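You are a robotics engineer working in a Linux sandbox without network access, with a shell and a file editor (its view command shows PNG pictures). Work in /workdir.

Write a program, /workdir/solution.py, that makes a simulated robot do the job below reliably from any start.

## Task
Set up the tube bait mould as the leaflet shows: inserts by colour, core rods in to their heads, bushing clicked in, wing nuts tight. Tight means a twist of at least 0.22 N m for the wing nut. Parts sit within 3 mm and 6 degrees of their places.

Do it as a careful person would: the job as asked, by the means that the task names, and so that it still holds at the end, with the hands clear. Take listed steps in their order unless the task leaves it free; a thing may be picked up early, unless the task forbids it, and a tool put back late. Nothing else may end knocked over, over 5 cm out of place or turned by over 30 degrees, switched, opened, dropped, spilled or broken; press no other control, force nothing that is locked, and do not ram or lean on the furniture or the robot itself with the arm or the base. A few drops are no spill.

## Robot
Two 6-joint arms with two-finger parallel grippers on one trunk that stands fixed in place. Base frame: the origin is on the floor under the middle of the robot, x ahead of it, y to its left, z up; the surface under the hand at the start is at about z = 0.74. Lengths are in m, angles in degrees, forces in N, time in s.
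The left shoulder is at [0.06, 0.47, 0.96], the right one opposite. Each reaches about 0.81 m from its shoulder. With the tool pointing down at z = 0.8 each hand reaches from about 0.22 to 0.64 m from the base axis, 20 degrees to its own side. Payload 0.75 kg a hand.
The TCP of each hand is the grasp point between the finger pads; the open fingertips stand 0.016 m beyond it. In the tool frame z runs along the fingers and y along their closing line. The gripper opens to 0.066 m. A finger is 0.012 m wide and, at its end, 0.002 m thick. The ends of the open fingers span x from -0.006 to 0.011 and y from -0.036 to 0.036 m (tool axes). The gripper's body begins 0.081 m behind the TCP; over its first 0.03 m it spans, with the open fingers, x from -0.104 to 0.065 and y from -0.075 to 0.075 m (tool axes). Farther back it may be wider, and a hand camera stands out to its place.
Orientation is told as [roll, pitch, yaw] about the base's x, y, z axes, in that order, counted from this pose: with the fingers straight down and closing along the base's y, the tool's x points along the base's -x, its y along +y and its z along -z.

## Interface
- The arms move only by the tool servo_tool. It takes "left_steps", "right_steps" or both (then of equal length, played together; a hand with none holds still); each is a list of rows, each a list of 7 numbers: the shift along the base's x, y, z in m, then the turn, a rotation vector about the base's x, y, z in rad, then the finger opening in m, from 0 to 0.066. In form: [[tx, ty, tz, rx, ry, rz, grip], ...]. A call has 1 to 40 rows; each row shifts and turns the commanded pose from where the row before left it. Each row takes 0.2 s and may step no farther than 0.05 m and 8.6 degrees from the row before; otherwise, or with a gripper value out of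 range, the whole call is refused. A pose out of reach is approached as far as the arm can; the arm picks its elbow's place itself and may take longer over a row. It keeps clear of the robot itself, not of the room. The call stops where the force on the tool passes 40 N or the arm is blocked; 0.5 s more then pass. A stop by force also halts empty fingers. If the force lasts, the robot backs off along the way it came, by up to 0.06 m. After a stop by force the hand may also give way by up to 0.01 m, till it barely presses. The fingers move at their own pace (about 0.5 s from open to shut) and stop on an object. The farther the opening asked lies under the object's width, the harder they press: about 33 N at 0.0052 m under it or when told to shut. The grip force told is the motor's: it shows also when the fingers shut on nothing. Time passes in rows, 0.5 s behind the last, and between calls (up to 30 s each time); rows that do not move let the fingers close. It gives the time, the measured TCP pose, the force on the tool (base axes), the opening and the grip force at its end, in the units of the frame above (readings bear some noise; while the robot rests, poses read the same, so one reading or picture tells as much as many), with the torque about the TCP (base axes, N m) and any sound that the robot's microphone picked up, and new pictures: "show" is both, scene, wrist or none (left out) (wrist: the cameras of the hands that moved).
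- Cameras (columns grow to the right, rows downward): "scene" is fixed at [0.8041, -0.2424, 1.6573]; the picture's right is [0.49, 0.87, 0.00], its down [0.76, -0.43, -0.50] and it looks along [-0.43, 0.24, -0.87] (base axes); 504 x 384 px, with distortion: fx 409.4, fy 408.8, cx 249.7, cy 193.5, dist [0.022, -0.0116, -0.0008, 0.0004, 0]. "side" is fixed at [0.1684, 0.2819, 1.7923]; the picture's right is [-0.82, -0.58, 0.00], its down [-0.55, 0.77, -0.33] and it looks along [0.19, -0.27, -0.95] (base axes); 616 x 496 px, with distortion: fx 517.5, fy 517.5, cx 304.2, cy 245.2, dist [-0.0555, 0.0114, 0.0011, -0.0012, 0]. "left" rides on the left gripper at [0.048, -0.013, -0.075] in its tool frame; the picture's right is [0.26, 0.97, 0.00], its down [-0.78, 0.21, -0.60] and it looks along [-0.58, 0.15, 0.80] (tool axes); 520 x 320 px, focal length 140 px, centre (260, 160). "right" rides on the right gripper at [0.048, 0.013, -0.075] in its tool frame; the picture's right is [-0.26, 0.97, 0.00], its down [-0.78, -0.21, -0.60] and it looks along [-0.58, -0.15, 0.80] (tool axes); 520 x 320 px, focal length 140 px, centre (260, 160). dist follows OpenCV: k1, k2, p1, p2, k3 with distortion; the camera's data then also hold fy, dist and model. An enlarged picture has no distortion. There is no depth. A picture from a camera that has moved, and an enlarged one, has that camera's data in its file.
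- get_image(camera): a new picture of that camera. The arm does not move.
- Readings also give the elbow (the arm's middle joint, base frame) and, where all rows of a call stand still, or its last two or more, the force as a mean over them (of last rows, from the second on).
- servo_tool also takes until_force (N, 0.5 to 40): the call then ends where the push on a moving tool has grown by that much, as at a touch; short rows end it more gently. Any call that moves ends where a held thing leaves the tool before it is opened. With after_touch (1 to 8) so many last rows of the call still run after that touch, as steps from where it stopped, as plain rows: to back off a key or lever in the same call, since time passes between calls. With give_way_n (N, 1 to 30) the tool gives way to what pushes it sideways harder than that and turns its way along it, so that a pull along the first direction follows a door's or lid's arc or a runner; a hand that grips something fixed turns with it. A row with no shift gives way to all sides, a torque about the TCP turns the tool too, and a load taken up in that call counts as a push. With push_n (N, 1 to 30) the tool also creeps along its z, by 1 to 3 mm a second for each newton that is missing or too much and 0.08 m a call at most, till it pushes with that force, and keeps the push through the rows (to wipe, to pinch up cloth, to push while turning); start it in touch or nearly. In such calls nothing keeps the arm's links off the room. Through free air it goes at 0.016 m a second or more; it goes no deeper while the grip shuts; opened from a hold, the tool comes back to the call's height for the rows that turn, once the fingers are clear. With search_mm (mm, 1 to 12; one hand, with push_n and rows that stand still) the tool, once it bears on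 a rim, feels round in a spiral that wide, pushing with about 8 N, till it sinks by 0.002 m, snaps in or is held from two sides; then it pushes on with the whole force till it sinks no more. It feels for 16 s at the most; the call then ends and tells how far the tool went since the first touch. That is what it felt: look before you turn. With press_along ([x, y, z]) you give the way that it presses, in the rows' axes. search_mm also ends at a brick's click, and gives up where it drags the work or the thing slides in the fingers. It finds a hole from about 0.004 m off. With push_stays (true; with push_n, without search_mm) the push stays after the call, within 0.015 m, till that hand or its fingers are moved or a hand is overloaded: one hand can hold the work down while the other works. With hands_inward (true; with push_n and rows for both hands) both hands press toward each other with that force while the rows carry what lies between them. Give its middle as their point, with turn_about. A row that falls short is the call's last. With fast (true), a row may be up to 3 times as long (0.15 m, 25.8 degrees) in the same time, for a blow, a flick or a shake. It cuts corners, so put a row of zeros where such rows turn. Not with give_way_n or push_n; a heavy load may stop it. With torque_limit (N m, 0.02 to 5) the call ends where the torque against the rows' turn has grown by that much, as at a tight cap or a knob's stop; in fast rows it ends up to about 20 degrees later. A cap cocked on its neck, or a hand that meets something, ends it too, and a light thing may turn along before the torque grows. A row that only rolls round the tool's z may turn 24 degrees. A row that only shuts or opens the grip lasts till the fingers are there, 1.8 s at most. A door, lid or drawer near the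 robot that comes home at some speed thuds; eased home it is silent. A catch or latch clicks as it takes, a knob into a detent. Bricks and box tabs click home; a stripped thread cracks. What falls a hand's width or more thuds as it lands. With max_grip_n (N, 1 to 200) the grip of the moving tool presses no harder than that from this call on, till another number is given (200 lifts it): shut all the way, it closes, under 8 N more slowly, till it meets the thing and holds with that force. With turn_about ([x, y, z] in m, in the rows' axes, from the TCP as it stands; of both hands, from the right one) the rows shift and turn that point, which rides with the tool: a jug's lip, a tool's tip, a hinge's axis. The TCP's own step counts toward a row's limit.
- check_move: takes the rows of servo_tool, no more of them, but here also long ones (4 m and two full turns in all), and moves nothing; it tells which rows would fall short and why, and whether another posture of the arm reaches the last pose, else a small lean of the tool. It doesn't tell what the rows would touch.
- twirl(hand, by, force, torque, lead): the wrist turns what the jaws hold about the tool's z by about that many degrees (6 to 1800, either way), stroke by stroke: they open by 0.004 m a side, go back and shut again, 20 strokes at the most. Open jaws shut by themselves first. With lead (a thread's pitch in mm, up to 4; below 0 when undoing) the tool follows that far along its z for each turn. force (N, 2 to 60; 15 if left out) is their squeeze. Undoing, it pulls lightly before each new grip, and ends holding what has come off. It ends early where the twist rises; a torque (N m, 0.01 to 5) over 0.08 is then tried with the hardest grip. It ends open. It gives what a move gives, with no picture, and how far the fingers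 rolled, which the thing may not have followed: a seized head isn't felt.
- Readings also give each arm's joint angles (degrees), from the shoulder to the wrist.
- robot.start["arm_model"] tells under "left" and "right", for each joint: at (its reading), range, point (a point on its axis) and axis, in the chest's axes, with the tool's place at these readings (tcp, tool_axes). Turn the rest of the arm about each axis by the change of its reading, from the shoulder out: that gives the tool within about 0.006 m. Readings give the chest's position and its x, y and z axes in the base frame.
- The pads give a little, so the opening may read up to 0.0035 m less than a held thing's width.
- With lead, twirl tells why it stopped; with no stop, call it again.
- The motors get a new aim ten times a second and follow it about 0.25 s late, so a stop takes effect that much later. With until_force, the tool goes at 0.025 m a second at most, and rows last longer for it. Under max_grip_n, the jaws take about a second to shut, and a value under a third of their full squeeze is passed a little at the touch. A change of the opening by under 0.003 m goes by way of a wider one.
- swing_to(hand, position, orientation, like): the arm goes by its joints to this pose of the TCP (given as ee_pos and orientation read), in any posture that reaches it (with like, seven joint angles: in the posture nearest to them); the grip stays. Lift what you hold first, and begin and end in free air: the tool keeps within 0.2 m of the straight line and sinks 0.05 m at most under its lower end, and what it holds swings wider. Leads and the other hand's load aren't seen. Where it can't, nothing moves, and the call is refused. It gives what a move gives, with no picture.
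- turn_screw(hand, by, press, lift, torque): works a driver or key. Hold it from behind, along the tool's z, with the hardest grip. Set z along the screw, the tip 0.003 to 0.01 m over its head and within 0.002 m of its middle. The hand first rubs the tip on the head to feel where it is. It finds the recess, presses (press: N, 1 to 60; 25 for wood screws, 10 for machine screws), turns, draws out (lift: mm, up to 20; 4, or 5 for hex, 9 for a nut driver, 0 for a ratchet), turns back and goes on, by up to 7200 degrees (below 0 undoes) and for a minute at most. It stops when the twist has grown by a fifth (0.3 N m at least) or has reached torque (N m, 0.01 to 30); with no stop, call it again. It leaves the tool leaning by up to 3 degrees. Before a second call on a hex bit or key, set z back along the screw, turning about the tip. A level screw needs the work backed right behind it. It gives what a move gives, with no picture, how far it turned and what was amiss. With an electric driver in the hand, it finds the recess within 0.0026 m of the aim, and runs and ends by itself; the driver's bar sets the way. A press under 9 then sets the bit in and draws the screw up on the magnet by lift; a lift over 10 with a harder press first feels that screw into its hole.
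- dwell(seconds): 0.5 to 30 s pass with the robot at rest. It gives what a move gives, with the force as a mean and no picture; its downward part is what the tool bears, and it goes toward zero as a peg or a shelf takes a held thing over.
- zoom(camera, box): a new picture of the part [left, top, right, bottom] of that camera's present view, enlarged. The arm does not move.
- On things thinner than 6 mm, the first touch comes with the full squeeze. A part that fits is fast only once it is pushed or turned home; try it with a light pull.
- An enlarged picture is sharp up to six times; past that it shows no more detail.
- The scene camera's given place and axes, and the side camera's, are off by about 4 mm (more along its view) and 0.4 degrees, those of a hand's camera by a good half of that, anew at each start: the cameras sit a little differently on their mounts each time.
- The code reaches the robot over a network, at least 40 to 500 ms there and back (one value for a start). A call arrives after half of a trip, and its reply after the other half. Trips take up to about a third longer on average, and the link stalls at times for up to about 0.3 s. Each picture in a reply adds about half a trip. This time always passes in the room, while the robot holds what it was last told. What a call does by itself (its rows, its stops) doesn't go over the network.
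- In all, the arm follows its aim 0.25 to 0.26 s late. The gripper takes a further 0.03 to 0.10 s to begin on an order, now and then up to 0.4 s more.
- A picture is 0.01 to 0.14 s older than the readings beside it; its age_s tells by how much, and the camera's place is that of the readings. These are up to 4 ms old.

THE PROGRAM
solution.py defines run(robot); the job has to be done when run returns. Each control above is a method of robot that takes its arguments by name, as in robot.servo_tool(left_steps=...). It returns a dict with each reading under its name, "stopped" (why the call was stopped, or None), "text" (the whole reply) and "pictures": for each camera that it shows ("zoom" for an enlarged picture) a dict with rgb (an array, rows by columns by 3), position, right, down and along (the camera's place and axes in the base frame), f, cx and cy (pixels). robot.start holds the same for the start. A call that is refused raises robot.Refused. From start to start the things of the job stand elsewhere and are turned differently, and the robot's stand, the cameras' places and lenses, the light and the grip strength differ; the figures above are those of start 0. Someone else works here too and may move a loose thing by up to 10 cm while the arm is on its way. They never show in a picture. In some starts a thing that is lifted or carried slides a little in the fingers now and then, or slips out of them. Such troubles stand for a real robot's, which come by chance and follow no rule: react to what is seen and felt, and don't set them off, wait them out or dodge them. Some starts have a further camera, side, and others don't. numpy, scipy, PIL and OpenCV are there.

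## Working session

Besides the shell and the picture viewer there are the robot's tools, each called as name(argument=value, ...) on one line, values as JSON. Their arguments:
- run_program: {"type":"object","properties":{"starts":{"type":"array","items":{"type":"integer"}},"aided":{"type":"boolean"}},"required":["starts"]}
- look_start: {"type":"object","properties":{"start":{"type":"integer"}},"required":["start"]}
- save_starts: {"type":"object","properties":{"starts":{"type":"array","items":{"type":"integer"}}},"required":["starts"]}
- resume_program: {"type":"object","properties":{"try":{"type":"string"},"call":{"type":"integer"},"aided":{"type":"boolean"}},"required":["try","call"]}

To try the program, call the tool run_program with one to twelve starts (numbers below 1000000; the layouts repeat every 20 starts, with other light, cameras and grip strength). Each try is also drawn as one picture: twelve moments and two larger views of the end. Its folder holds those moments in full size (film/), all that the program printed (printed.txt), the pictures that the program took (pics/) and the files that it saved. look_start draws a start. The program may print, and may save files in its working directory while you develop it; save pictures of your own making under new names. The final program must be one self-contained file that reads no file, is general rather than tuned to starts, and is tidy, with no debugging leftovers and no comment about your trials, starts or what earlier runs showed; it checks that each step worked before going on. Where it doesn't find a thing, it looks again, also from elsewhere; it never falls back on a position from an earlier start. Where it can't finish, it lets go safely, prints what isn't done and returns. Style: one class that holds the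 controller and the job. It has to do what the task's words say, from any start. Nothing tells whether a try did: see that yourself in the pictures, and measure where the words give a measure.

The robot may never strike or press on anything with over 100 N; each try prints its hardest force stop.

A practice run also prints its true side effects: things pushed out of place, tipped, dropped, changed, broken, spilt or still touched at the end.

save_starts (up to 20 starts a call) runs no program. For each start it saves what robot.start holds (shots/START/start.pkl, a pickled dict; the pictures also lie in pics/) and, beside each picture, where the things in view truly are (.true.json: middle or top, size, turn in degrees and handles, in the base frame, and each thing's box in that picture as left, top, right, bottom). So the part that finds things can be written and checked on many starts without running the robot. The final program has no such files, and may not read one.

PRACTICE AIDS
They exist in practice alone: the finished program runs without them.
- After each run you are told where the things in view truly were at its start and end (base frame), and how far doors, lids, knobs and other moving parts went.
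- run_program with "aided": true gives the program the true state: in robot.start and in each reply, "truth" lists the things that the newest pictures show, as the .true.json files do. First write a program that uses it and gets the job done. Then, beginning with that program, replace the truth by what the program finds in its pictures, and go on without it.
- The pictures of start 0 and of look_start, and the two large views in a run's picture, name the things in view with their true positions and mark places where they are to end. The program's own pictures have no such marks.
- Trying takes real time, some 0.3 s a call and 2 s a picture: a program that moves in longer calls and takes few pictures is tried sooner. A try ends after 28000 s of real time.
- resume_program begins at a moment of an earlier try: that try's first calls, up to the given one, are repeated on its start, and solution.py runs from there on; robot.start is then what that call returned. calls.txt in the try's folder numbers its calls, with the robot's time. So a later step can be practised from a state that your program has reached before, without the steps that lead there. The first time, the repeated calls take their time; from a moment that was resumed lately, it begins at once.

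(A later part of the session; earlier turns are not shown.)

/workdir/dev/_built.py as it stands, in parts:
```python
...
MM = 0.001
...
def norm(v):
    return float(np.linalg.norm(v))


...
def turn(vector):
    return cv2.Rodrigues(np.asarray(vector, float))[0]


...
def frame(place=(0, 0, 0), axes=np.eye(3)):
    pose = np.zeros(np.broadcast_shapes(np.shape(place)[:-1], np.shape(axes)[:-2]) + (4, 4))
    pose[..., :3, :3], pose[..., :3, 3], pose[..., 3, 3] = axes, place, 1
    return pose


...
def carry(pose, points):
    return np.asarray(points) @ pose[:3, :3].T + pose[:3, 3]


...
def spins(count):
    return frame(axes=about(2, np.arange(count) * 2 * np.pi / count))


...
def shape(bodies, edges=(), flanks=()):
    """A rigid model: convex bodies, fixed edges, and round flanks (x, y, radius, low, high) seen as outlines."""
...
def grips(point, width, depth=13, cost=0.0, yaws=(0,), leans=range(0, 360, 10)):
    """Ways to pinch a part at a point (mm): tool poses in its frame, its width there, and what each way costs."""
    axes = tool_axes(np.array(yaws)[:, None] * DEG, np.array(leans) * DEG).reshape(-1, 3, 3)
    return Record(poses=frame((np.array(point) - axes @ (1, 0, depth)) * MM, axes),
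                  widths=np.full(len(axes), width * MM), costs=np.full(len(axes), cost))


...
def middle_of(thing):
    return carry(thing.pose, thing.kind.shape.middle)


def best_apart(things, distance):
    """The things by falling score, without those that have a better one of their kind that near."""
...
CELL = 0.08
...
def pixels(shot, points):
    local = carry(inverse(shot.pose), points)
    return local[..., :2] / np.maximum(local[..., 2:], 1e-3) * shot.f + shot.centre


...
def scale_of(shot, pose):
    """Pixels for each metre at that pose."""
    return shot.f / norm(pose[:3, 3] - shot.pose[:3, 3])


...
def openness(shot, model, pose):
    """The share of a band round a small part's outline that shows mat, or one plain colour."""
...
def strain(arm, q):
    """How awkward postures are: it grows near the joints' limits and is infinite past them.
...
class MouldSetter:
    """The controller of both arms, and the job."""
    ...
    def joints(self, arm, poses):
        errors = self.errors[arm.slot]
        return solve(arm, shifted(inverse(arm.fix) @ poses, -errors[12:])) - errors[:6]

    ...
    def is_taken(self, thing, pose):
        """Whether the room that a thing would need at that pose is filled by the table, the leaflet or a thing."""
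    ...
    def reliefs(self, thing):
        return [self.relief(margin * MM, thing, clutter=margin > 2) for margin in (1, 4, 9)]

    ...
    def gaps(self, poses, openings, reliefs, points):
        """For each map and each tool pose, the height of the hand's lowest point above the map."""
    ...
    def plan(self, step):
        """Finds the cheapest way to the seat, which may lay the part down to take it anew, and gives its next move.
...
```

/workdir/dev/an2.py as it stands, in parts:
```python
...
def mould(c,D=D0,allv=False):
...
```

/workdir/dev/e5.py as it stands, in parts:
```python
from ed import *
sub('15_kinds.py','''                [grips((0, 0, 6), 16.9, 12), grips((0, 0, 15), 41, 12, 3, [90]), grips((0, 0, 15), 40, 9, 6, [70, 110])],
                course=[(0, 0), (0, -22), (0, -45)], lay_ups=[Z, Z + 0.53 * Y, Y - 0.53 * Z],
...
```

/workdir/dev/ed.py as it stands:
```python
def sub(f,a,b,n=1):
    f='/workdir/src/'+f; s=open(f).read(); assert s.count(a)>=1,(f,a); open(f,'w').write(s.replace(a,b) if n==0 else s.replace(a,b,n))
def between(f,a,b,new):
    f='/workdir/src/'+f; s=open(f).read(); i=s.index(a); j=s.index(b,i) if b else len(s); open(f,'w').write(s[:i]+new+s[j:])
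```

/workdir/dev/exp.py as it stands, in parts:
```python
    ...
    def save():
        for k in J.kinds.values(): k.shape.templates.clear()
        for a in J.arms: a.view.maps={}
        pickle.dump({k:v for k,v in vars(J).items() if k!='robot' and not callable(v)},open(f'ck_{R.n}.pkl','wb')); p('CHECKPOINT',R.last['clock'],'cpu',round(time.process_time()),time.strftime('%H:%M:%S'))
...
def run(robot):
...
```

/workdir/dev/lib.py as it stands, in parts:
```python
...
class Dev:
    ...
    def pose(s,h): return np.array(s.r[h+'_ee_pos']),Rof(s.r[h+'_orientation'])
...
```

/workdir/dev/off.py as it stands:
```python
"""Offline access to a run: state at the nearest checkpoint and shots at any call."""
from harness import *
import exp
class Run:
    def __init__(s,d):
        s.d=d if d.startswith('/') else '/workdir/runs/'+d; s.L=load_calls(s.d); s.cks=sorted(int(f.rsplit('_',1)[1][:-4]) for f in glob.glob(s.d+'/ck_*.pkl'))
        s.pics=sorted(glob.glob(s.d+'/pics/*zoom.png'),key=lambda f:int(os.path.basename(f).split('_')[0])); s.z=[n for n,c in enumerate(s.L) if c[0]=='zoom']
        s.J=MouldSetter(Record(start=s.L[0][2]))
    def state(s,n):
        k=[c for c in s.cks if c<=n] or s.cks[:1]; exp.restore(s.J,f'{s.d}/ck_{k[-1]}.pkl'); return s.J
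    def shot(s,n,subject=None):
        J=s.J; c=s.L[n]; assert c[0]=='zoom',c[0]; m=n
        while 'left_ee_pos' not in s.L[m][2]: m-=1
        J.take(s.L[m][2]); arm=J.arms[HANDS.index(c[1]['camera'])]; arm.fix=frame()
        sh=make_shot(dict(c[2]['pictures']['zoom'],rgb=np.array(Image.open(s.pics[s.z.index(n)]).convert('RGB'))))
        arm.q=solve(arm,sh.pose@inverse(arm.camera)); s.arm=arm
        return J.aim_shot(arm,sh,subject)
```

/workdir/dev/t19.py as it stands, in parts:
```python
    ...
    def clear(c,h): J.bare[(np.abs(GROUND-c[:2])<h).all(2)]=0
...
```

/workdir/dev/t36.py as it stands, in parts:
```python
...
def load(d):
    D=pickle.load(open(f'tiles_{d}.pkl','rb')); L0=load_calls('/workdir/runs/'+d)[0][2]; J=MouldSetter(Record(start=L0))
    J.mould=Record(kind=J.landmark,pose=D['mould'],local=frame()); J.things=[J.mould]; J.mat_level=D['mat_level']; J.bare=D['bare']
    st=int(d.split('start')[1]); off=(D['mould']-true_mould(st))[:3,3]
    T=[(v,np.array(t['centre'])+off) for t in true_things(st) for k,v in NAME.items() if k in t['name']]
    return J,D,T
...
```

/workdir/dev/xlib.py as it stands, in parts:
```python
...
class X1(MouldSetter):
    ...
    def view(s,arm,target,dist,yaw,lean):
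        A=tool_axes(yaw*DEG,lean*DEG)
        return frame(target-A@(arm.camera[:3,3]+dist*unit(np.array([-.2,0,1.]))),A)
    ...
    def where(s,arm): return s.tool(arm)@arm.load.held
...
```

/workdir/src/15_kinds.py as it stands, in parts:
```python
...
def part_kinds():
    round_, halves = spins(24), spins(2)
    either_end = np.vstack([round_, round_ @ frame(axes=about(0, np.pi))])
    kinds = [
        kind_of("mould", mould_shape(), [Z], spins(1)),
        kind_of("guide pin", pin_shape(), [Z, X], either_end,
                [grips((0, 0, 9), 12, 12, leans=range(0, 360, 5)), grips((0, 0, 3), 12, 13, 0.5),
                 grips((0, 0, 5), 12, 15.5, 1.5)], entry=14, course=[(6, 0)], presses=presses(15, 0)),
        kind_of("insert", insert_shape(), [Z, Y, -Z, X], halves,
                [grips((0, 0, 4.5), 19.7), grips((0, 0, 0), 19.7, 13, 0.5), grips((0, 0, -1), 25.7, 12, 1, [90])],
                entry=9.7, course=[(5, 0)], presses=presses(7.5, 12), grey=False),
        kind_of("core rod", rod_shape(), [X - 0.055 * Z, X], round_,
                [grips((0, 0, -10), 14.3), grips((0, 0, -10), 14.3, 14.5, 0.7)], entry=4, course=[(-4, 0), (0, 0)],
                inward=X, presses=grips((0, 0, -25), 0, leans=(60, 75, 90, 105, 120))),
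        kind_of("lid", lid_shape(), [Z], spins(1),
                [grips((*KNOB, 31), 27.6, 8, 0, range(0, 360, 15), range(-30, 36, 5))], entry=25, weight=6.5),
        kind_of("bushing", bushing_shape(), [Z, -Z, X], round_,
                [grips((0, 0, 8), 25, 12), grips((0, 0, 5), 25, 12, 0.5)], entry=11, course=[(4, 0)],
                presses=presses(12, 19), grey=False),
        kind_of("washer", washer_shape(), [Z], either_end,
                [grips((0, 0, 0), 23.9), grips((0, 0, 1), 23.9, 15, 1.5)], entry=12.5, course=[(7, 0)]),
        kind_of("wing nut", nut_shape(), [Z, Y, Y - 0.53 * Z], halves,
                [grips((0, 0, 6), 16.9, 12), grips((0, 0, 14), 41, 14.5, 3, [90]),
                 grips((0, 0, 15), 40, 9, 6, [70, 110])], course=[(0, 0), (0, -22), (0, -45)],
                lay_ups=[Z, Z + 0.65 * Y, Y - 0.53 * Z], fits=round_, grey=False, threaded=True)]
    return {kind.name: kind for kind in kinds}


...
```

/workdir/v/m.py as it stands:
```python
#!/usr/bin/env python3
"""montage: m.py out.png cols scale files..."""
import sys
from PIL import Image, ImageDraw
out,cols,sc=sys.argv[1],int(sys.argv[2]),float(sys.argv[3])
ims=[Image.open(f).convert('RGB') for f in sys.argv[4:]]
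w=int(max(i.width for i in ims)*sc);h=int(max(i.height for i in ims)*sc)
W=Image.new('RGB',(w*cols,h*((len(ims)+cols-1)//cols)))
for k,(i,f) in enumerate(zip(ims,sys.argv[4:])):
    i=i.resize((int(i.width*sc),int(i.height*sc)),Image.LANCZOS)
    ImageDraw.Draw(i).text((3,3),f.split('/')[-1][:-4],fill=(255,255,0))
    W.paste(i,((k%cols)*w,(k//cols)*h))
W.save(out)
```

```bash
cd /workdir/dev; cat > t51.py <<'E'
from off import *
R=Run('037_start166'); J=R.state(360); s=J.steps[3]; t=s.thing
t.pose=frame(np.array([508.1,25.5,781.9])*MM,turn(np.array([40.21,-12.65,7.33])*DEG)@J.mould.pose[:3,:3]); print(t.pose[:3,2],J.mould.pose[:3,3])
K=t.kind; P=((t.pose@K.symmetries)[:,None]@K.grips.poses); W=np.broadcast_to(K.grips.widths,P.shape[:2]).ravel(); P=P.reshape(-1,4,4)
lean, tilt = np.arccos(-P[:, 2, 2].clip(-1, 1)), np.arcsin(np.abs(P[:, 2, 1]).clip(0, 1))
ok=~((lean > 62 * DEG) | (tilt > 55 * DEG * np.cos(lean) ** 4 + 10 * DEG))
g=J.gaps(P,W+FINGER_PLAY,J.reliefs(t),J.hand)/MM
for k in np.where(ok)[0]: print(k%108,mm(W[k]),round(lean[k]/DEG),round(tilt[k]/DEG),g[:,k].round(1),[round(float(strain(a,J.joints(a,P[k]))),1) for a in J.arms])
E
python t51.py
```

```text
[-0.158  -0.6518  0.7417] [ 0.5324 -0.0042  0.7763]
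72 25.7 42 14 [-7.4 -7.4 -7.4] [inf, 0.0]
73 25.7 52 14 [ -7.7 -13.3 -14.9] [inf, 0.1]
99 25.7 51 14 [ -7.1 -23.5 -23.5] [0.1, inf]
100 25.7 42 14 [-6.7 -6.7 -6.7] [0.2, inf]
101 25.7 33 14 [-6.1 -6.1 -6.1] [0.1, inf]
102 25.7 24 14 [-5.3 -5.3 -5.3] [0.0, inf]
103 25.7 17 14 [-4.5 -4.5 -4.5] [0.2, inf]
104 25.7 14 14 [-4.1 -4.1 -4.1] [inf, inf]
105 25.7 17 14 [-5.2 -5.2 -5.2] [inf, inf]
106 25.7 24 14 [-6.1 -6.1 -6.1] [inf, 1.2]
107 25.7 33 14 [-6.9 -6.9 -6.9] [inf, 0.1]
72 25.7 42 14 [-6.7 -6.7 -6.7] [inf, 0.0]
73 25.7 33 14 [-6.1 -6.1 -6.1] [inf, 0.1]
74 25.7 24 14 [-5.3 -5.3 -7.1] [inf, 1.0]
75 25.7 17 14 [-4.5 -4.5 -4.5] [inf, inf]
76 25.7 14 14 [-4.1 -4.1 -4.8] [inf, inf]
77 25.7 17 14 [-5.1 -5.1 -6.2] [0.2, inf]
78 25.7 24 14 [-6.1 -6.1 -6.1] [0.0, inf]
79 25.7 33 14 [-6.9 -6.9 -7.5] [0.0, inf]
80 25.7 42 14 [-7.4 -7.4 -9.3] [0.2, inf]
81 25.7 51 14 [-7.7 -7.7 -9.4] [0.1, inf]
107 25.7 52 14 [-14.4 -23.7 -28.2] [inf, 0.1]
```

```bash
cd /workdir/dev; cat > t52.py <<'E'
from off import *
R=Run('037_start164'); 
J=R.J
E
ls ../runs/037_start164/ | head; grep -n "overlook" ../runs/037_start164/log.txt | head -20
```

```text
calls.pkl
calls.txt
film
film.png
log.txt
o
pics
printed.txt
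solution.py
start.pkl
1:[4] overlook left 6 of 78 cpu 3
8:[31] overlook right 14 of 77 cpu 7
9:[49] overlook right 6 of 63 cpu 18
10:[59] overlook right 2 of 57 cpu 22
11:[64] overlook right 5 of 55 cpu 24
12:[72] overlook right 8 of 50 cpu 29
13:[84] overlook right 8 of 42 cpu 35
14:[97] overlook left 9 of 34 cpu 43
15:[110] overlook left 7 of 25 cpu 49
16:[121] overlook left 6 of 18 cpu 54
17:[131] overlook left 5 of 12 cpu 59
18:[140] overlook left 6 of 7 cpu 63
19:[150] overlook left 1 of 1 cpu 67
44:[258] overlook left 13 of 78 cpu 106
45:[272] overlook left 6 of 65 cpu 109
46:[279] overlook left 11 of 59 cpu 110
47:[291] overlook left 8 of 48 cpu 112
48:[301] overlook right 10 of 40 cpu 114
49:[312] overlook right 6 of 30 cpu 115
50:[319] overlook right 3 of 24 cpu 116
```

```bash
cd /workdir/dev; python - <<'E'
from ed import *
sub('15_kinds.py','''[grips((0, 0, 4.5), 19.7), grips((0, 0, 0), 19.7, 13, 0.5), grips((0, 0, -1), 25.7, 12, 1, [90])],
''','''[grips((0, 0, 4.5), 19.7), grips((0, 0, 0), 19.7, 13, 0.5), grips((0, 0, -1), 25.7, 12, 1, [90]),
                 grips((0, 0, -4.5), 19.7, 14, 4), *(grips((0, 7, z), 25.7, 14, 4, [90, 270]) for z in (3, -4))],
''')
E
cat > t51.py <<'E'
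from off import *
R=Run('037_start166'); J=R.state(360); s=J.steps[3]; t=s.thing; K=t.kind; J.mishaps=int(sys.argv[1])
t.pose=frame(np.array([508.1,25.5,781.9])*MM,turn(np.array([40.21,-12.65,7.33])*DEG)@J.mould.pose[:3,:3])
def go():
    try:
        m=J.plan(s); T=t.pose@m.hold; return f'{m.arm.name} w{mm(m.width)} lean {np.arccos(-T[2,2])/DEG:.0f} tilt {np.arcsin(T[2,1])/DEG:.0f}'
    except RuntimeError as e: return str(e)
t0=time.time(); print(go(),time.time()-t0)
for r in [(15,0,0),(25,0,0),(45,0,0),(60,0,0),(90,0,0),(-30,0,0),(0,15,0),(0,30,0),(0,-30,0),(0,45,0),(0,90,0),(180,0,0),(20,20,0),(30,-25,10),(135,0,0),(10,10,30),(0,25,90)]:
    A=turn(np.array(r)*DEG); z=(A@K.shape.corners.T)[2]
    out=[]
    for sink in (4,9):
        t.pose=J.mould.pose@frame((POCKET_X*MM,.028,-z.min()-sink*MM),A); out.append(go())
    print(r,out)
E
python t51.py 2
```

```text
right w25.7 lean 33 tilt 14 1.4950172901153564
(15, 0, 0) ['left w25.7 lean 25 tilt 0', 'left w25.7 lean 15 tilt 0']
(25, 0, 0) ['left w25.7 lean 15 tilt 0', 'left w25.7 lean 15 tilt 0']
(45, 0, 0) ['right w25.7 lean 35 tilt -0', 'right w25.7 lean 45 tilt 0']
(60, 0, 0) ['right w25.7 lean 30 tilt 0', 'right w25.7 lean 40 tilt -0']
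(90, 0, 0) ['right w25.7 lean 40 tilt -0', 'right w25.7 lean 40 tilt -0']
(-30, 0, 0) ['left w25.7 lean 50 tilt -0', 'left w25.7 lean 50 tilt -0']
(0, 15, 0) ['left w19.7 lean 25 tilt 0', 'left w19.7 lean 25 tilt 0']
(0, 30, 0) ['left w19.7 lean 20 tilt 0', 'left w19.7 lean 20 tilt 0']
(0, -30, 0) ['left w19.7 lean 50 tilt -0', 'left w19.7 lean 50 tilt -0']
(0, 45, 0) ['left w19.7 lean 25 tilt 0', 'left w19.7 lean 25 tilt 0']
(0, 90, 0) ['left w19.7 lean 30 tilt 0', 'no way to take the insert']
(180, 0, 0) ['left w19.7 lean 50 tilt 0', 'left w25.7 lean 20 tilt 0']
(20, 20, 0) ['right w19.7 lean 35 tilt -20', 'right w19.7 lean 27 tilt -20']
(30, -25, 10) ['left w25.7 lean 26 tilt -26', 'left w25.7 lean 26 tilt -26']
(135, 0, 0) ['right w25.7 lean 35 tilt 0', 'right w25.7 lean 45 tilt -0']
(10, 10, 30) ['left w25.7 lean 19 tilt 7', 'left w25.7 lean 19 tilt 7']
(0, 25, 90) ['left w19.7 lean 48 tilt 16', 'left w19.7 lean 48 tilt 16']
```

```bash
cd /workdir/dev; cat > replay.py <<'E'
"""Replays a logged run offline as long as the program makes the same calls."""
from off import *
class End(BaseException): pass
class Replay:
    Refused=RuntimeError
    def __init__(s,d,stop=10**9): s.R=Run(d); s.start=s.R.L[0][2]; s.n=0; s.stop=stop
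    def __getattr__(s,name):
        def f(**kw):
            s.n+=1
            if s.n>=min(s.stop,len(s.R.L)): raise End('end')
            c=s.R.L[s.n]
            if c[0]!=name or (name=='zoom' and np.abs(np.array(c[1]['box'])-kw['box']).max()>3): raise End(f'diverged at {s.n}')
            r=c[2]
            if name=='zoom': r=dict(r,pictures={'zoom':dict(r['pictures']['zoom'],rgb=np.array(Image.open(s.R.pics[s.R.z.index(s.n)]).convert('RGB')))})
            return r
        return f
E
cat > t52.py <<'E'
from replay import *
B=Replay('037_start164',420); J=MouldSetter(B); P=np.array([.648,.302,.746]); f=J.sightings; keep=[]
def g(shot,kind,point,least,side=1.2*CELL):
    r=f(shot,kind,point,least,side)
    if kind.name=='guide pin' and np.abs(point-P)[:2].max()<.07:
        print(B.n,mm(point),'eye',mm(shot.pose[:3,3]),[(round(t.score,2),mm(middle_of(t)).tolist()) for t in r]); Image.fromarray(shot.rgb).save(f'../v/p{B.n}.png'); keep.append((B.n,point,copy.copy(shot)))
    return r
import copy
J.sightings=g
try: J.run()
except End as e: print(e)
for k in J.kinds.values(): k.shape.templates.clear()
for a in J.arms: a.view.maps={}
pickle.dump({k:v for k,v in vars(J).items() if k!='robot' and not callable(v)},open('../runs/037_start164/ck_1.pkl','wb'))
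pickle.dump(keep,open('../v/keep164.pkl','wb'))
print(mm(J.mat))
E
rm -f ../v/p[0-9]*.png; time python t52.py; python ../v/m.py ../v/a.png 4 0.6 ../v/p[0-9]*.png
```

```text
125 [591.  241.  750.8] eye [ 508.6  176.3 1051.5] [(np.float64(0.46), [568.1, 200.5, 767.3]), (np.float64(0.33), [577.0, 207.6, 750.8])]
126 [591.  321.  750.8] eye [ 508.6  176.2 1051.5] []
129 [671.  241.  750.8] eye [ 508.7  176.  1051.5] [(np.float64(0.44), [701.9, 211.6, 760.2])]
130 [671.  321.  750.8] eye [ 508.7  176.  1051.5] [(np.float64(0.53), [644.4, 303.8, 746.9])]
271 [589.9 239.9 750.9] eye [ 432.4  122.9 1057.9] [(np.float64(0.37), [572.8, 199.3, 770.5]), (np.float64(0.33), [581.0, 203.7, 760.6])]
288 [589.9 319.9 750.9] eye [ 471.6  247.3 1081.3] [(np.float64(0.41), [575.8, 354.2, 746.8]), (np.float64(0.53), [640.5, 302.7, 751.1])]
289 [669.9 239.9 750.9] eye [ 471.7  247.3 1081.3] [(np.float64(0.53), [718.6, 203.5, 735.0]), (np.float64(0.29), [663.8, 256.8, 758.8]), (np.float64(0.45), [723.9, 269.1, 747.0]), (np.float64(0.38), [691.9, 268.4, 749.4])]
290 [669.9 319.9 750.9] eye [ 471.7  247.3 1081.3] [(np.float64(0.53), [633.7, 298.5, 767.5]), (np.float64(0.53), [642.0, 302.0, 748.3])]
end
[[ 292. -342.]
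 [ 632. -342.]
 [ 632.  454.]
 [ 292.  454.]]
real	1m46.119s
user	1m47.040s
sys	0m6.282s
```

View /workdir/v/a.png

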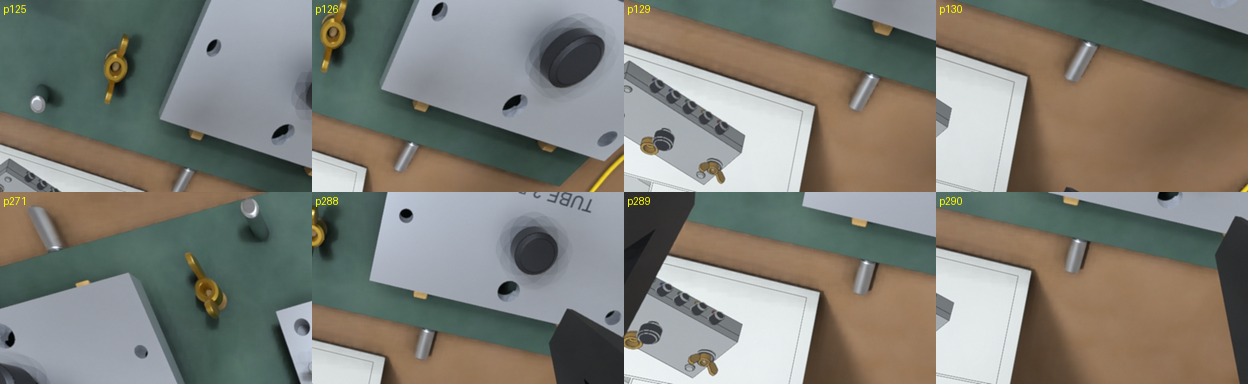

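```bash
cd /workdir/dev; cat > t53.py <<'E'
from replay import *
import core
d=sys.argv[1]; B=Replay(d,int(sys.argv[2])); J=MouldSetter(B); f=J.sightings; keep=[]
def g(shot,kind,point,least,side=1.2*CELL):
    r=f(shot,kind,point,least,side)
    if not kind.large:
        for t in r:
            model,pose=kind.shape,t.pose; o={}
            for w in (4,-2):
                outline = pixels(shot, carry(pose, model.corners if w>0 else kind.core))[:, None] + max(w,0) * MM * scale_of(shot, pose) * spins(12)[:, :2, 0]
                outline = cv2.convexHull(outline.reshape(-1, 2).astype(np.int32))
                m=cv2.polylines(np.zeros(shot.size[::-1], np.uint8), [outline], True, 1, 3) if w>0 else cv2.fillConvexPoly(np.zeros(shot.size[::-1], np.uint8), outline, 1)
                o[w]=(shot.tint[m>0][::3].astype(np.float16),shot.image[m>0][::3].mean(1).astype(np.float16))
            uv=pixels(shot,middle_of(t)).astype(int); crop=np.pad(shot.rgb,((50,50),(50,50),(0,0)))[max(uv[1],0):max(uv[1],0)+100,max(uv[0],0):max(uv[0],0)+100].copy()
            keep.append(dict(n=B.n,kind=kind.name,pose=t.pose,mid=middle_of(t),score=t.score,tint=t.tint,open=openness(shot,model,pose),o=o,crop=crop,eye=shot.pose[:3,3]))
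    return r
J.sightings=g
try: J.run()
except End as e: print(e)
pickle.dump((keep,J.mould.pose,J.mat,J.mat_level,[(t.kind.name,t.pose) for t in J.things]),open(f'../v/sight_{d}.pkl','wb'))
E
python t53.py 037_start164 560 & python t53.py 037_start163 230; wait; ls -la ../v/sight_*
```

```text
end
Giving up: no guide pin was found.
Not done: guide pin, guide pin, insert, insert, insert, insert, insert, core rod, core rod, core rod, core rod, core rod, lid, bushing, washer, washer, wing nut, wing nut.
-rw-r--r-- 1 agent agent 21365735 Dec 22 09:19 ../v/sight_037_start163.pkl
-rw-r--r-- 1 agent agent 41265846 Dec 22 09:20 ../v/sight_037_start164.pkl
```

```bash
cd /workdir/dev; cat > t54.py <<'E'
from replay import *
for d,pins in (('037_start164',[(.606,.15),(.646,.303)]),('037_start163',[(.368,.523),(.31,.086)])):
    keep,M,mat,level,things=pickle.load(open(f'../v/sight_{d}.pkl','rb'))
    S=[k for k in keep if k['kind']=='guide pin' and k['score']>.5]; S.sort(key=lambda k:-k['score']); ims=[]
    for k in S[:60]:
        band,bi=(np.array(a,float) for a in k['o'][4]); core_,ci=(np.array(a,float) for a in k['o'][-2])
        true=min(norm(k['mid'][:2]-p) for p in pins)<.016
        own=np.median(core_,0); 
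        unlike=np.mean(np.linalg.norm(band-own,axis=1)>.08); same=np.mean(np.linalg.norm(core_-own,axis=1)<.06)
        print(d[-3:],k['n'],'TRUE' if true else '    ',mm(k['mid']),round(k['score'],2),'open',round(k['open'],2),'unlike',round(unlike,2),'same',round(same,2),own.round(2))
        im=k['crop'].copy()
        if im.shape==(100,100,3): cv2.putText(im,f"{k['score']:.2f}",(2,12),0,.4,(255,255,0)); ims.append(im)
    ims+= [0*ims[0]]*(-len(ims)%12)
    Image.fromarray(np.vstack([np.hstack(ims[i:i+12]) for i in range(0,len(ims),12)])).save(f'../v/s{d[-3:]}.png')
E
python t54.py | head -90
```

```text
164 426 TRUE [607.3 152.7 750.8] 0.78 open 1.0 unlike 1.0 same 1.0 [ 0.   -0.01]
164 137 TRUE [606.6 145.6 760.2] 0.78 open 1.0 unlike 0.0 same 0.69 [-0.08  0.06]
164 411      [446.3 207.2 774.1] 0.76 open 1.0 unlike 1.0 same 0.77 [-0.04  0.05]
164 412      [445.7 209.2 762.5] 0.75 open 1.0 unlike 1.0 same 0.74 [-0.03  0.04]
164 90      [457.6 -27.7 759.4] 0.74 open 1.0 unlike 0.0 same 1.0 [-0.03 -0.03]
164 284      [505.5 261.1 756.3] 0.74 open 1.0 unlike 0.0 same 1.0 [-0.02  0.03]
164 270 TRUE [611.5 149.7 760.8] 0.73 open 0.83 unlike 0.17 same 0.55 [-0.09  0.05]
164 332      [301.2 327.3 752.5] 0.73 open 0.88 unlike 0.79 same 0.81 [0.01 0.03]
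164 483      [573.5 431.4 759.5] 0.73 open 1.0 unlike 0.0 same 1.0 [0.01 0.02]
164 489      [304.6 431.5 758.1] 0.7 open 0.9 unlike 0.86 same 0.85 [0.02 0.03]
164 266      [448.8  97.4 746.8] 0.7 open 1.0 unlike 0.33 same 1.0 [ 0. -0.]
164 410      [444.1  94.8 746.4] 0.69 open 1.0 unlike 0.53 same 0.96 [0.05 0.02]
164 410      [444.2  65.  748. ] 0.69 open 1.0 unlike 0.5 same 0.97 [0.05 0.02]
164 452      [689.7 182.4 746.1] 0.68 open 1.0 unlike 0.0 same 0.98 [0.02 0.01]
164 409      [444.2  34.1 746.8] 0.68 open 1.0 unlike 0.51 same 0.94 [0.05 0.02]
164 266      [448.8  67.  747.1] 0.68 open 1.0 unlike 0.51 same 0.98 [0.05 0.02]
164 92      [465.6 115.9 766.6] 0.68 open 1.0 unlike 1.0 same 0.05 [ 0.6  -0.01]
164 332      [305.3 336.6 739.8] 0.67 open 0.95 unlike 0.9 same 0.91 [0.01 0.03]
164 269      [497.8  79.2 741.3] 0.67 open 1.0 unlike 0.0 same 1.0 [-0.02 -0.03]
164 488      [303.5 421.  754.1] 0.67 open 0.78 unlike 0.64 same 0.72 [0.   0.03]
164 410      [444.2  34.  746.5] 0.67 open 1.0 unlike 0.51 same 0.93 [0.05 0.02]
164 269      [497.3 110.8 743.9] 0.67 open 1.0 unlike 0.0 same 1.0 [-0.01 -0.02]
164 269      [497.7  47.4 740.3] 0.66 open 1.0 unlike 0.15 same 1.0 [-0.03 -0.03]
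164 266      [448.7  37.1 748.6] 0.66 open 1.0 unlike 0.51 same 0.95 [0.05 0.02]
164 268      [498.9  13.  731.8] 0.66 open 0.96 unlike 0.47 same 0.96 [-0.03 -0.03]
164 414      [493.2 106.3 737.6] 0.65 open 1.0 unlike 0.16 same 0.84 [-0.02 -0.03]
164 429      [668.3 -41.5 743.7] 0.65 open 1.0 unlike 0.0 same 1.0 [0.03 0.02]
164 415      [532.1 161.5 749.6] 0.65 open 1.0 unlike 0.0 same 1.0 [-0.03  0.05]
164 415      [524.5 161.  781.2] 0.65 open 1.0 unlike 0.0 same 1.0 [-0.03  0.05]
164 443      [ 517.1 -145.9  747.2] 0.65 open 0.95 unlike 0.99 same 1.0 [0.34 0.3 ]
164 265      [448.6  37.1 749.3] 0.65 open 1.0 unlike 0.5 same 0.96 [0.05 0.02]
164 90      [444.7  24.4 744.1] 0.65 open 1.0 unlike 0.37 same 1.0 [-0.   -0.01]
164 415      [493.2 105.7 734.8] 0.65 open 1.0 unlike 0.0 same 1.0 [-0.02 -0.03]
164 443      [ 516.7 -197.4  749.9] 0.65 open 0.84 unlike 0.94 same 0.96 [0.34 0.3 ]
164 299      [418.7 279.4 736.8] 0.64 open 1.0 unlike 1.0 same 0.73 [0.29 0.25]
164 295      [303.1 337.9 743.4] 0.64 open 0.94 unlike 0.91 same 0.89 [0.02 0.03]
164 411      [445.6 161.2 757.4] 0.64 open 1.0 unlike 0.02 same 1.0 [-0.06  0.04]
164 410      [445.2  99.7 766.7] 0.64 open 1.0 unlike 0.52 same 0.9 [0.05 0.02]
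164 128      [672.9 141.7 767.5] 0.64 open 0.99 unlike 0.01 same 0.99 [0.01 0.01]
164 488      [300.6 398.4 742.2] 0.64 open 0.94 unlike 0.69 same 0.72 [-0.01  0.04]
164 411      [477.5 161.4 787.9] 0.64 open 1.0 unlike 0.0 same 1.0 [-0.06  0.04]
164 269      [495.7  80.8 753.1] 0.64 open 1.0 unlike 0.0 same 1.0 [-0.02 -0.03]
164 127      [690.1 123.2 762.7] 0.64 open 0.85 unlike 0.16 same 0.91 [0.02 0.01]
164 292      [301.8 404.2 734.6] 0.63 open 0.94 unlike 0.89 same 0.75 [0.   0.04]
164 453      [698.4 207.5 738.2] 0.63 open 1.0 unlike 0.0 same 1.0 [0.02 0.01]
164 411      [466.1 160.6 765.3] 0.63 open 1.0 unlike 0.0 same 1.0 [-0.05  0.03]
164 68      [ 545.2 -194.8  741.4] 0.63 open 0.82 unlike 0.16 same 0.95 [-0.02  0.04]
164 414      [492.7  73.1 731.1] 0.63 open 0.89 unlike 0.75 same 0.85 [-0.02 -0.03]
164 409      [444.3   4.3 747.8] 0.63 open 1.0 unlike 0.5 same 0.9 [0.05 0.02]
164 90      [445.3  50.4 751.2] 0.63 open 1.0 unlike 0.26 same 1.0 [-0.   -0.01]
164 411      [444.6 105.2 758.6] 0.63 open 0.98 unlike 0.39 same 0.69 [0.04 0.01]
164 452      [684.9 158.3 740.2] 0.63 open 1.0 unlike 0.0 same 0.99 [0.01 0.01]
164 415      [510.5 161.7 751.6] 0.63 open 1.0 unlike 0.18 same 1.0 [-0.05  0.05]
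164 276      [665.  -49.6 756.6] 0.63 open 1.0 unlike 0.0 same 1.0 [0.03 0.02]
164 278      [677.9 141.  760.1] 0.62 open 1.0 unlike 0.0 same 0.99 [0.01 0.01]
164 82      [667.4 -48.3 755.8] 0.62 open 1.0 unlike 0.0 same 1.0 [0.02 0.02]
164 410      [445.1  39.3 761.9] 0.62 open 1.0 unlike 0.5 same 0.95 [0.05 0.02]
164 414      [520.   95.7 758.1] 0.62 open 1.0 unlike 0.0 same 1.0 [-0.   -0.01]
164 414      [492.9  40.5 730.2] 0.62 open 0.9 unlike 0.75 same 0.83 [-0.02 -0.03]
164 410      [445.4  69.3 765.6] 0.62 open 1.0 unlike 0.47 same 0.96 [0.05 0.02]
163 132 TRUE [366.3 521.5 759. ] 0.81 open 1.0 unlike 0.7 same 0.67 [0.17 0.12]
163 149      [499.5 305.1 759.3] 0.77 open 1.0 unlike 1.0 same 0.97 [-0.15 -0.07]
163 118      [669.5 200.6 752.4] 0.72 open 1.0 unlike 0.0 same 0.99 [0.01 0.01]
163 119      [669.4 200.8 752.9] 0.72 open 1.0 unlike 0.0 same 0.99 [0.01 0.02]
163 87 TRUE [309.   89.9 757.8] 0.7 open 1.0 unlike 1.0 same 0.7 [0.   0.01]
163 85 TRUE [311.   87.3 768.2] 0.69 open 1.0 unlike 1.0 same 0.69 [-0.    0.01]
163 119      [672.7 220.8 759.6] 0.68 open 1.0 unlike 0.0 same 0.98 [0.01 0.01]
163 99      [489.3 -83.6 780.8] 0.66 open 0.84 unlike 0.63 same 0.96 [-0.02 -0.02]
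163 132 TRUE [366.5 522.9 756.4] 0.66 open 1.0 unlike 0.6 same 0.72 [0.17 0.12]
163 120      [685.7 272.7 765.1] 0.65 open 1.0 unlike 0.0 same 1.0 [0.01 0.01]
163 118      [680.6 182.7 762.2] 0.64 open 0.84 unlike 0.17 same 0.7 [0.02 0.02]
163 92      [497.3  50.4 746.5] 0.64 open 1.0 unlike 0.0 same 1.0 [-0.02 -0.02]
163 106      [680.5 -25.2 764.5] 0.64 open 0.92 unlike 0.09 same 0.74 [0.01 0.02]
163 93      [498.8 113.6 742.1] 0.64 open 1.0 unlike 0.0 same 1.0 [-0.02 -0.02]
163 93      [497.4  50.3 746.6] 0.64 open 1.0 unlike 0.0 same 1.0 [-0.02 -0.02]
163 93      [498.2  81.9 743.8] 0.64 open 1.0 unlike 0.0 same 1.0 [-0.02 -0.02]
163 154      [479.4 458.1 764.2] 0.63 open 1.0 unlike 0.4 same 0.59 [-0.07  0.06]
163 117      [655.   38.1 759.5] 0.62 open 1.0 unlike 0.0 same 1.0 [0.02 0.02]
163 117      [703.2  52.8 758.7] 0.62 open 0.87 unlike 0.14 same 1.0 [0.01 0.02]
163 119      [678.2 241.7 761. ] 0.61 open 1.0 unlike 0.0 same 0.98 [0.01 0.01]
163 91      [450.9 128.2 735.1] 0.61 open 0.92 unlike 0.23 same 1.0 [-0.01 -0.01]
163 93      [521.5  94.2 754. ] 0.6 open 1.0 unlike 0.0 same 1.0 [-0.   -0.01]
163 90      [449.7  67.5 740.5] 0.6 open 0.91 unlike 0.28 same 1.0 [-0.02 -0.02]
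163 106      [657.   29.6 756.4] 0.6 open 1.0 unlike 0.0 same 1.0 [0.02 0.02]
163 119      [688.2 275.  760.5] 0.6 open 1.0 unlike 0.0 same 1.0 [0.01 0.01]
163 79      [719.8 -32.1 759.2] 0.58 open 1.0 unlike 0.0 same 1.0 [0.02 0.02]
163 79      [705.8 -38.3 750.5] 0.58 open 1.0 unlike 0.0 same 1.0 [0.02 0.02]
163 90      [449.  128.4 743.1] 0.58 open 0.9 unlike 0.21 same 1.0 [-0.01 -0.01]
163 134      [513.6 208.7 759.1] 0.58 open 0.92 unlike 0.12 same 1.0 [-0.06  0.06]
163 115      [448.7 207.  750.2] 0.58 open 1.0 unlike 0.19 same 1.0 [-0.07  0.04]Exception ignored on flushing sys.stdout:
BrokenPipeError: [Errno 32] Broken pipe
```

View /workdir/v/s164.png

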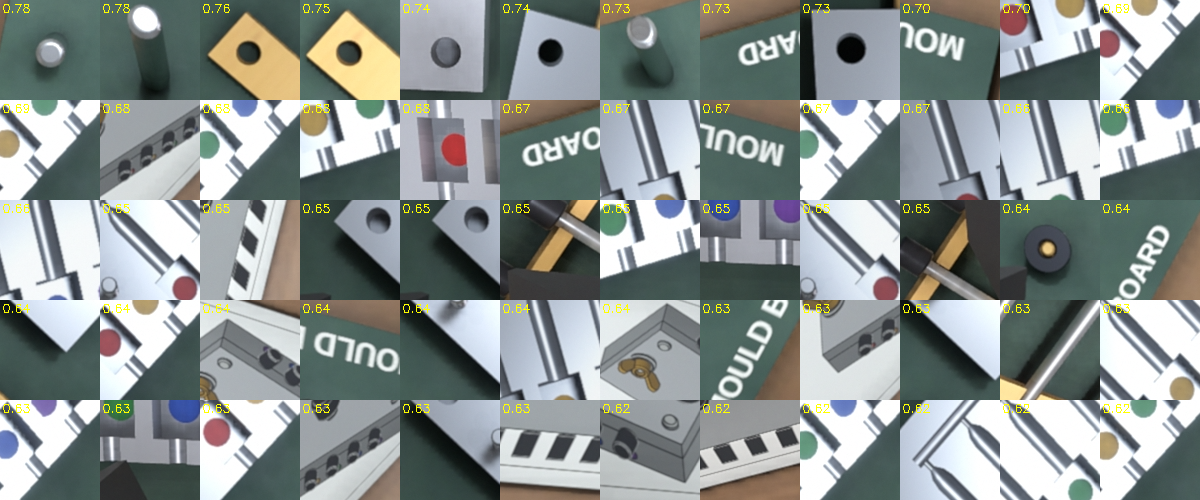

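```bash
cd /workdir; python - <<'E'
import glob,numpy as np
from PIL import Image
fs=[glob.glob(f'shots/{k}/pics/*scene.png')[0] for k in range(20)]+[sorted(glob.glob(d+'/pics/*scene.png'))[0] for d in sorted(glob.glob('runs/03[47]_*')) if glob.glob(d+'/pics/*scene.png')][:16]
ims=[np.array(Image.open(f).convert('RGB').resize((168,128))) for f in fs]; ims+=[0*ims[0]]*(-len(ims)%6)
Image.fromarray(np.vstack([np.hstack(ims[i:i+6]) for i in range(0,len(ims),6)])).save('v/a.png')
E
```

```text
(no output)
```

View /workdir/v/a.png

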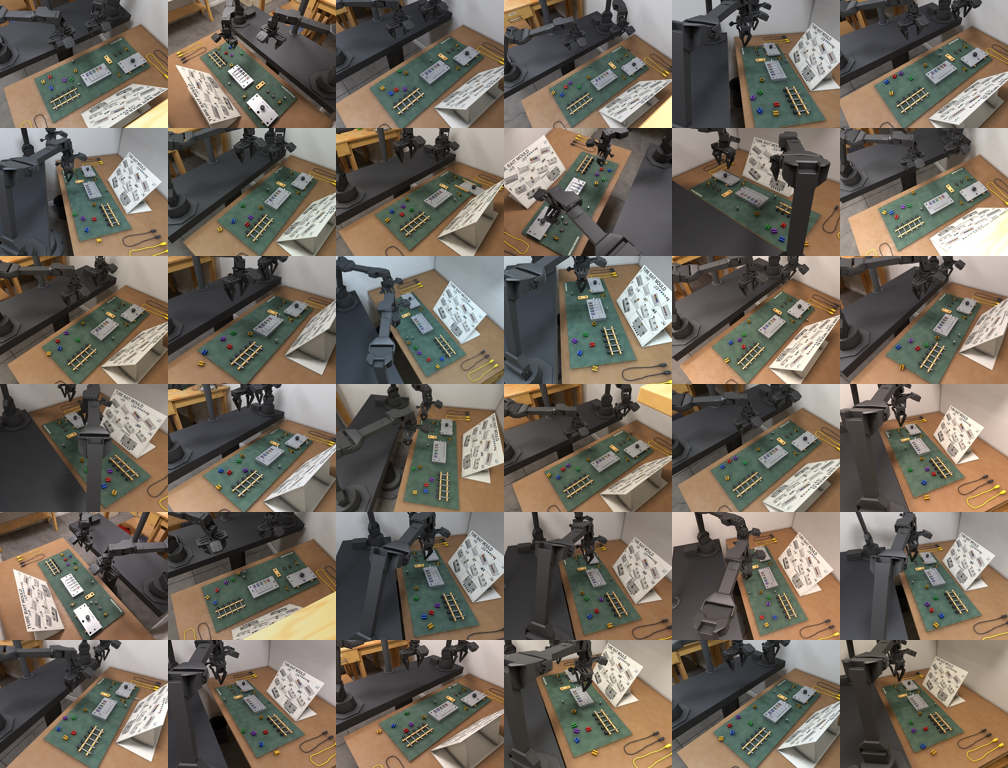

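```bash
cd /workdir/dev; cat > t55.py <<'E'
from replay import *
for d,pins in (('037_start164',[(.606,.15),(.646,.303)]),('037_start163',[(.368,.523),(.31,.086)])):
    keep,M,mat,level,things=pickle.load(open(f'../v/sight_{d}.pkl','rb'))
    J=Run(d).J; J.mould.pose=M; J.mat=mat; J.mat_level=level; J.things=[J.mould]+[Record(kind=J.kinds[n],pose=p) for n,p in things[1:] if n!='guide pin']
    S=[k for k in keep if k['kind']=='guide pin']; K=J.kinds['guide pin']
    for k in S:
        band=np.array(k['o'][4][0],float); k['true']=min(norm(k['mid'][:2]-p) for p in pins)<.016
        if k['true']: print(k['n'],round(k['score'],2),np.percentile(band,[10,50,90],axis=0).round(2).tolist()) if np.median(band[:,0])>.1 else None
        k['new']=k['score']+.2*(1-k['open'])-.3*(1-np.mean((np.linalg.norm(band-MAT_TINT,axis=1)<.08)|(np.linalg.norm(band-(.32,.18),axis=1)<.15))) if len(band) else 0
    for lo,hi in((0,155),(257,356),(403,505)):
      for key in('score','new'):
        T=[Record(kind=K,pose=k['pose'],score=k[key],k=k) for k in S if lo<=k['n']<hi and k[key]>.4]
        T=best_apart([t for t in T if not J.is_taken(t,t.pose)],.025)
        print(d,lo,key,len(T),' '.join(f"{t.score:.2f}{'*' if t.k['true'] else ''}" for t in T[:30]))
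E
python t55.py
```

```text
130 0.53 [[-0.1, 0.07], [0.27, 0.16], [0.29, 0.18]]
288 0.53 [[-0.1, 0.07], [0.28, 0.16], [0.29, 0.17]]
290 0.53 [[-0.1, 0.07], [0.28, 0.17], [0.29, 0.17]]
290 0.53 [[-0.1, 0.07], [0.28, 0.16], [0.29, 0.18]]
037_start164 0 score 29 0.78* 0.65 0.64 0.63 0.62 0.62 0.59 0.58 0.56 0.56 0.55 0.55 0.53* 0.53 0.53 0.52 0.52 0.50 0.50 0.49 0.49 0.48 0.47 0.47 0.45 0.45 0.43 0.41 0.41
037_start164 0 new 19 0.78* 0.60 0.59 0.57 0.53* 0.49 0.48 0.47 0.47 0.45 0.44 0.44 0.44 0.43 0.41 0.41 0.41 0.40 0.40
037_start164 257 score 41 0.73* 0.73 0.70 0.68 0.67 0.67 0.66 0.66 0.63 0.61 0.60 0.59 0.59 0.59 0.59 0.59 0.59 0.58 0.58 0.56 0.55 0.55 0.54 0.54 0.53* 0.52 0.52 0.52 0.51 0.51
037_start164 257 new 24 0.76* 0.71 0.62 0.58 0.56 0.56 0.55 0.55 0.55 0.54 0.53* 0.52 0.52 0.51 0.49 0.49 0.47 0.47 0.44 0.44 0.42 0.42 0.41 0.41
037_start164 403 score 66 0.78* 0.76 0.70 0.69 0.69 0.68 0.65 0.65 0.65 0.65 0.64 0.64 0.64 0.63 0.59 0.59 0.59 0.58 0.58 0.58 0.58 0.58 0.57 0.57 0.57 0.56 0.54* 0.54 0.53 0.53
037_start164 403 new 38 0.78* 0.76 0.68 0.62 0.59 0.56 0.55 0.54 0.53 0.53* 0.53 0.52 0.52 0.50 0.50 0.50 0.49 0.48 0.48 0.47 0.47 0.46 0.46 0.45 0.45 0.44 0.44 0.43 0.43 0.43
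132 0.81 [[0.23, 0.14], [0.26, 0.15], [0.28, 0.17]]
132 0.66 [[0.24, 0.14], [0.25, 0.15], [0.28, 0.17]]
037_start163 0 score 40 0.81* 0.70* 0.64 0.64 0.64 0.63 0.62 0.60 0.58 0.58 0.58 0.57 0.57 0.57 0.57 0.56 0.55 0.54 0.53 0.52 0.52 0.52 0.52 0.52 0.50 0.50 0.50 0.49 0.49 0.49
037_start163 0 new 27 0.81* 0.70* 0.58 0.54 0.53 0.52 0.51 0.50 0.49 0.48 0.47 0.47 0.47 0.47 0.46 0.46 0.46 0.46 0.44 0.44 0.44 0.43 0.41 0.41 0.41 0.40 0.40
037_start163 257 score 0 
037_start163 257 new 0 
037_start163 403 score 0 
037_start163 403 new 0 
```

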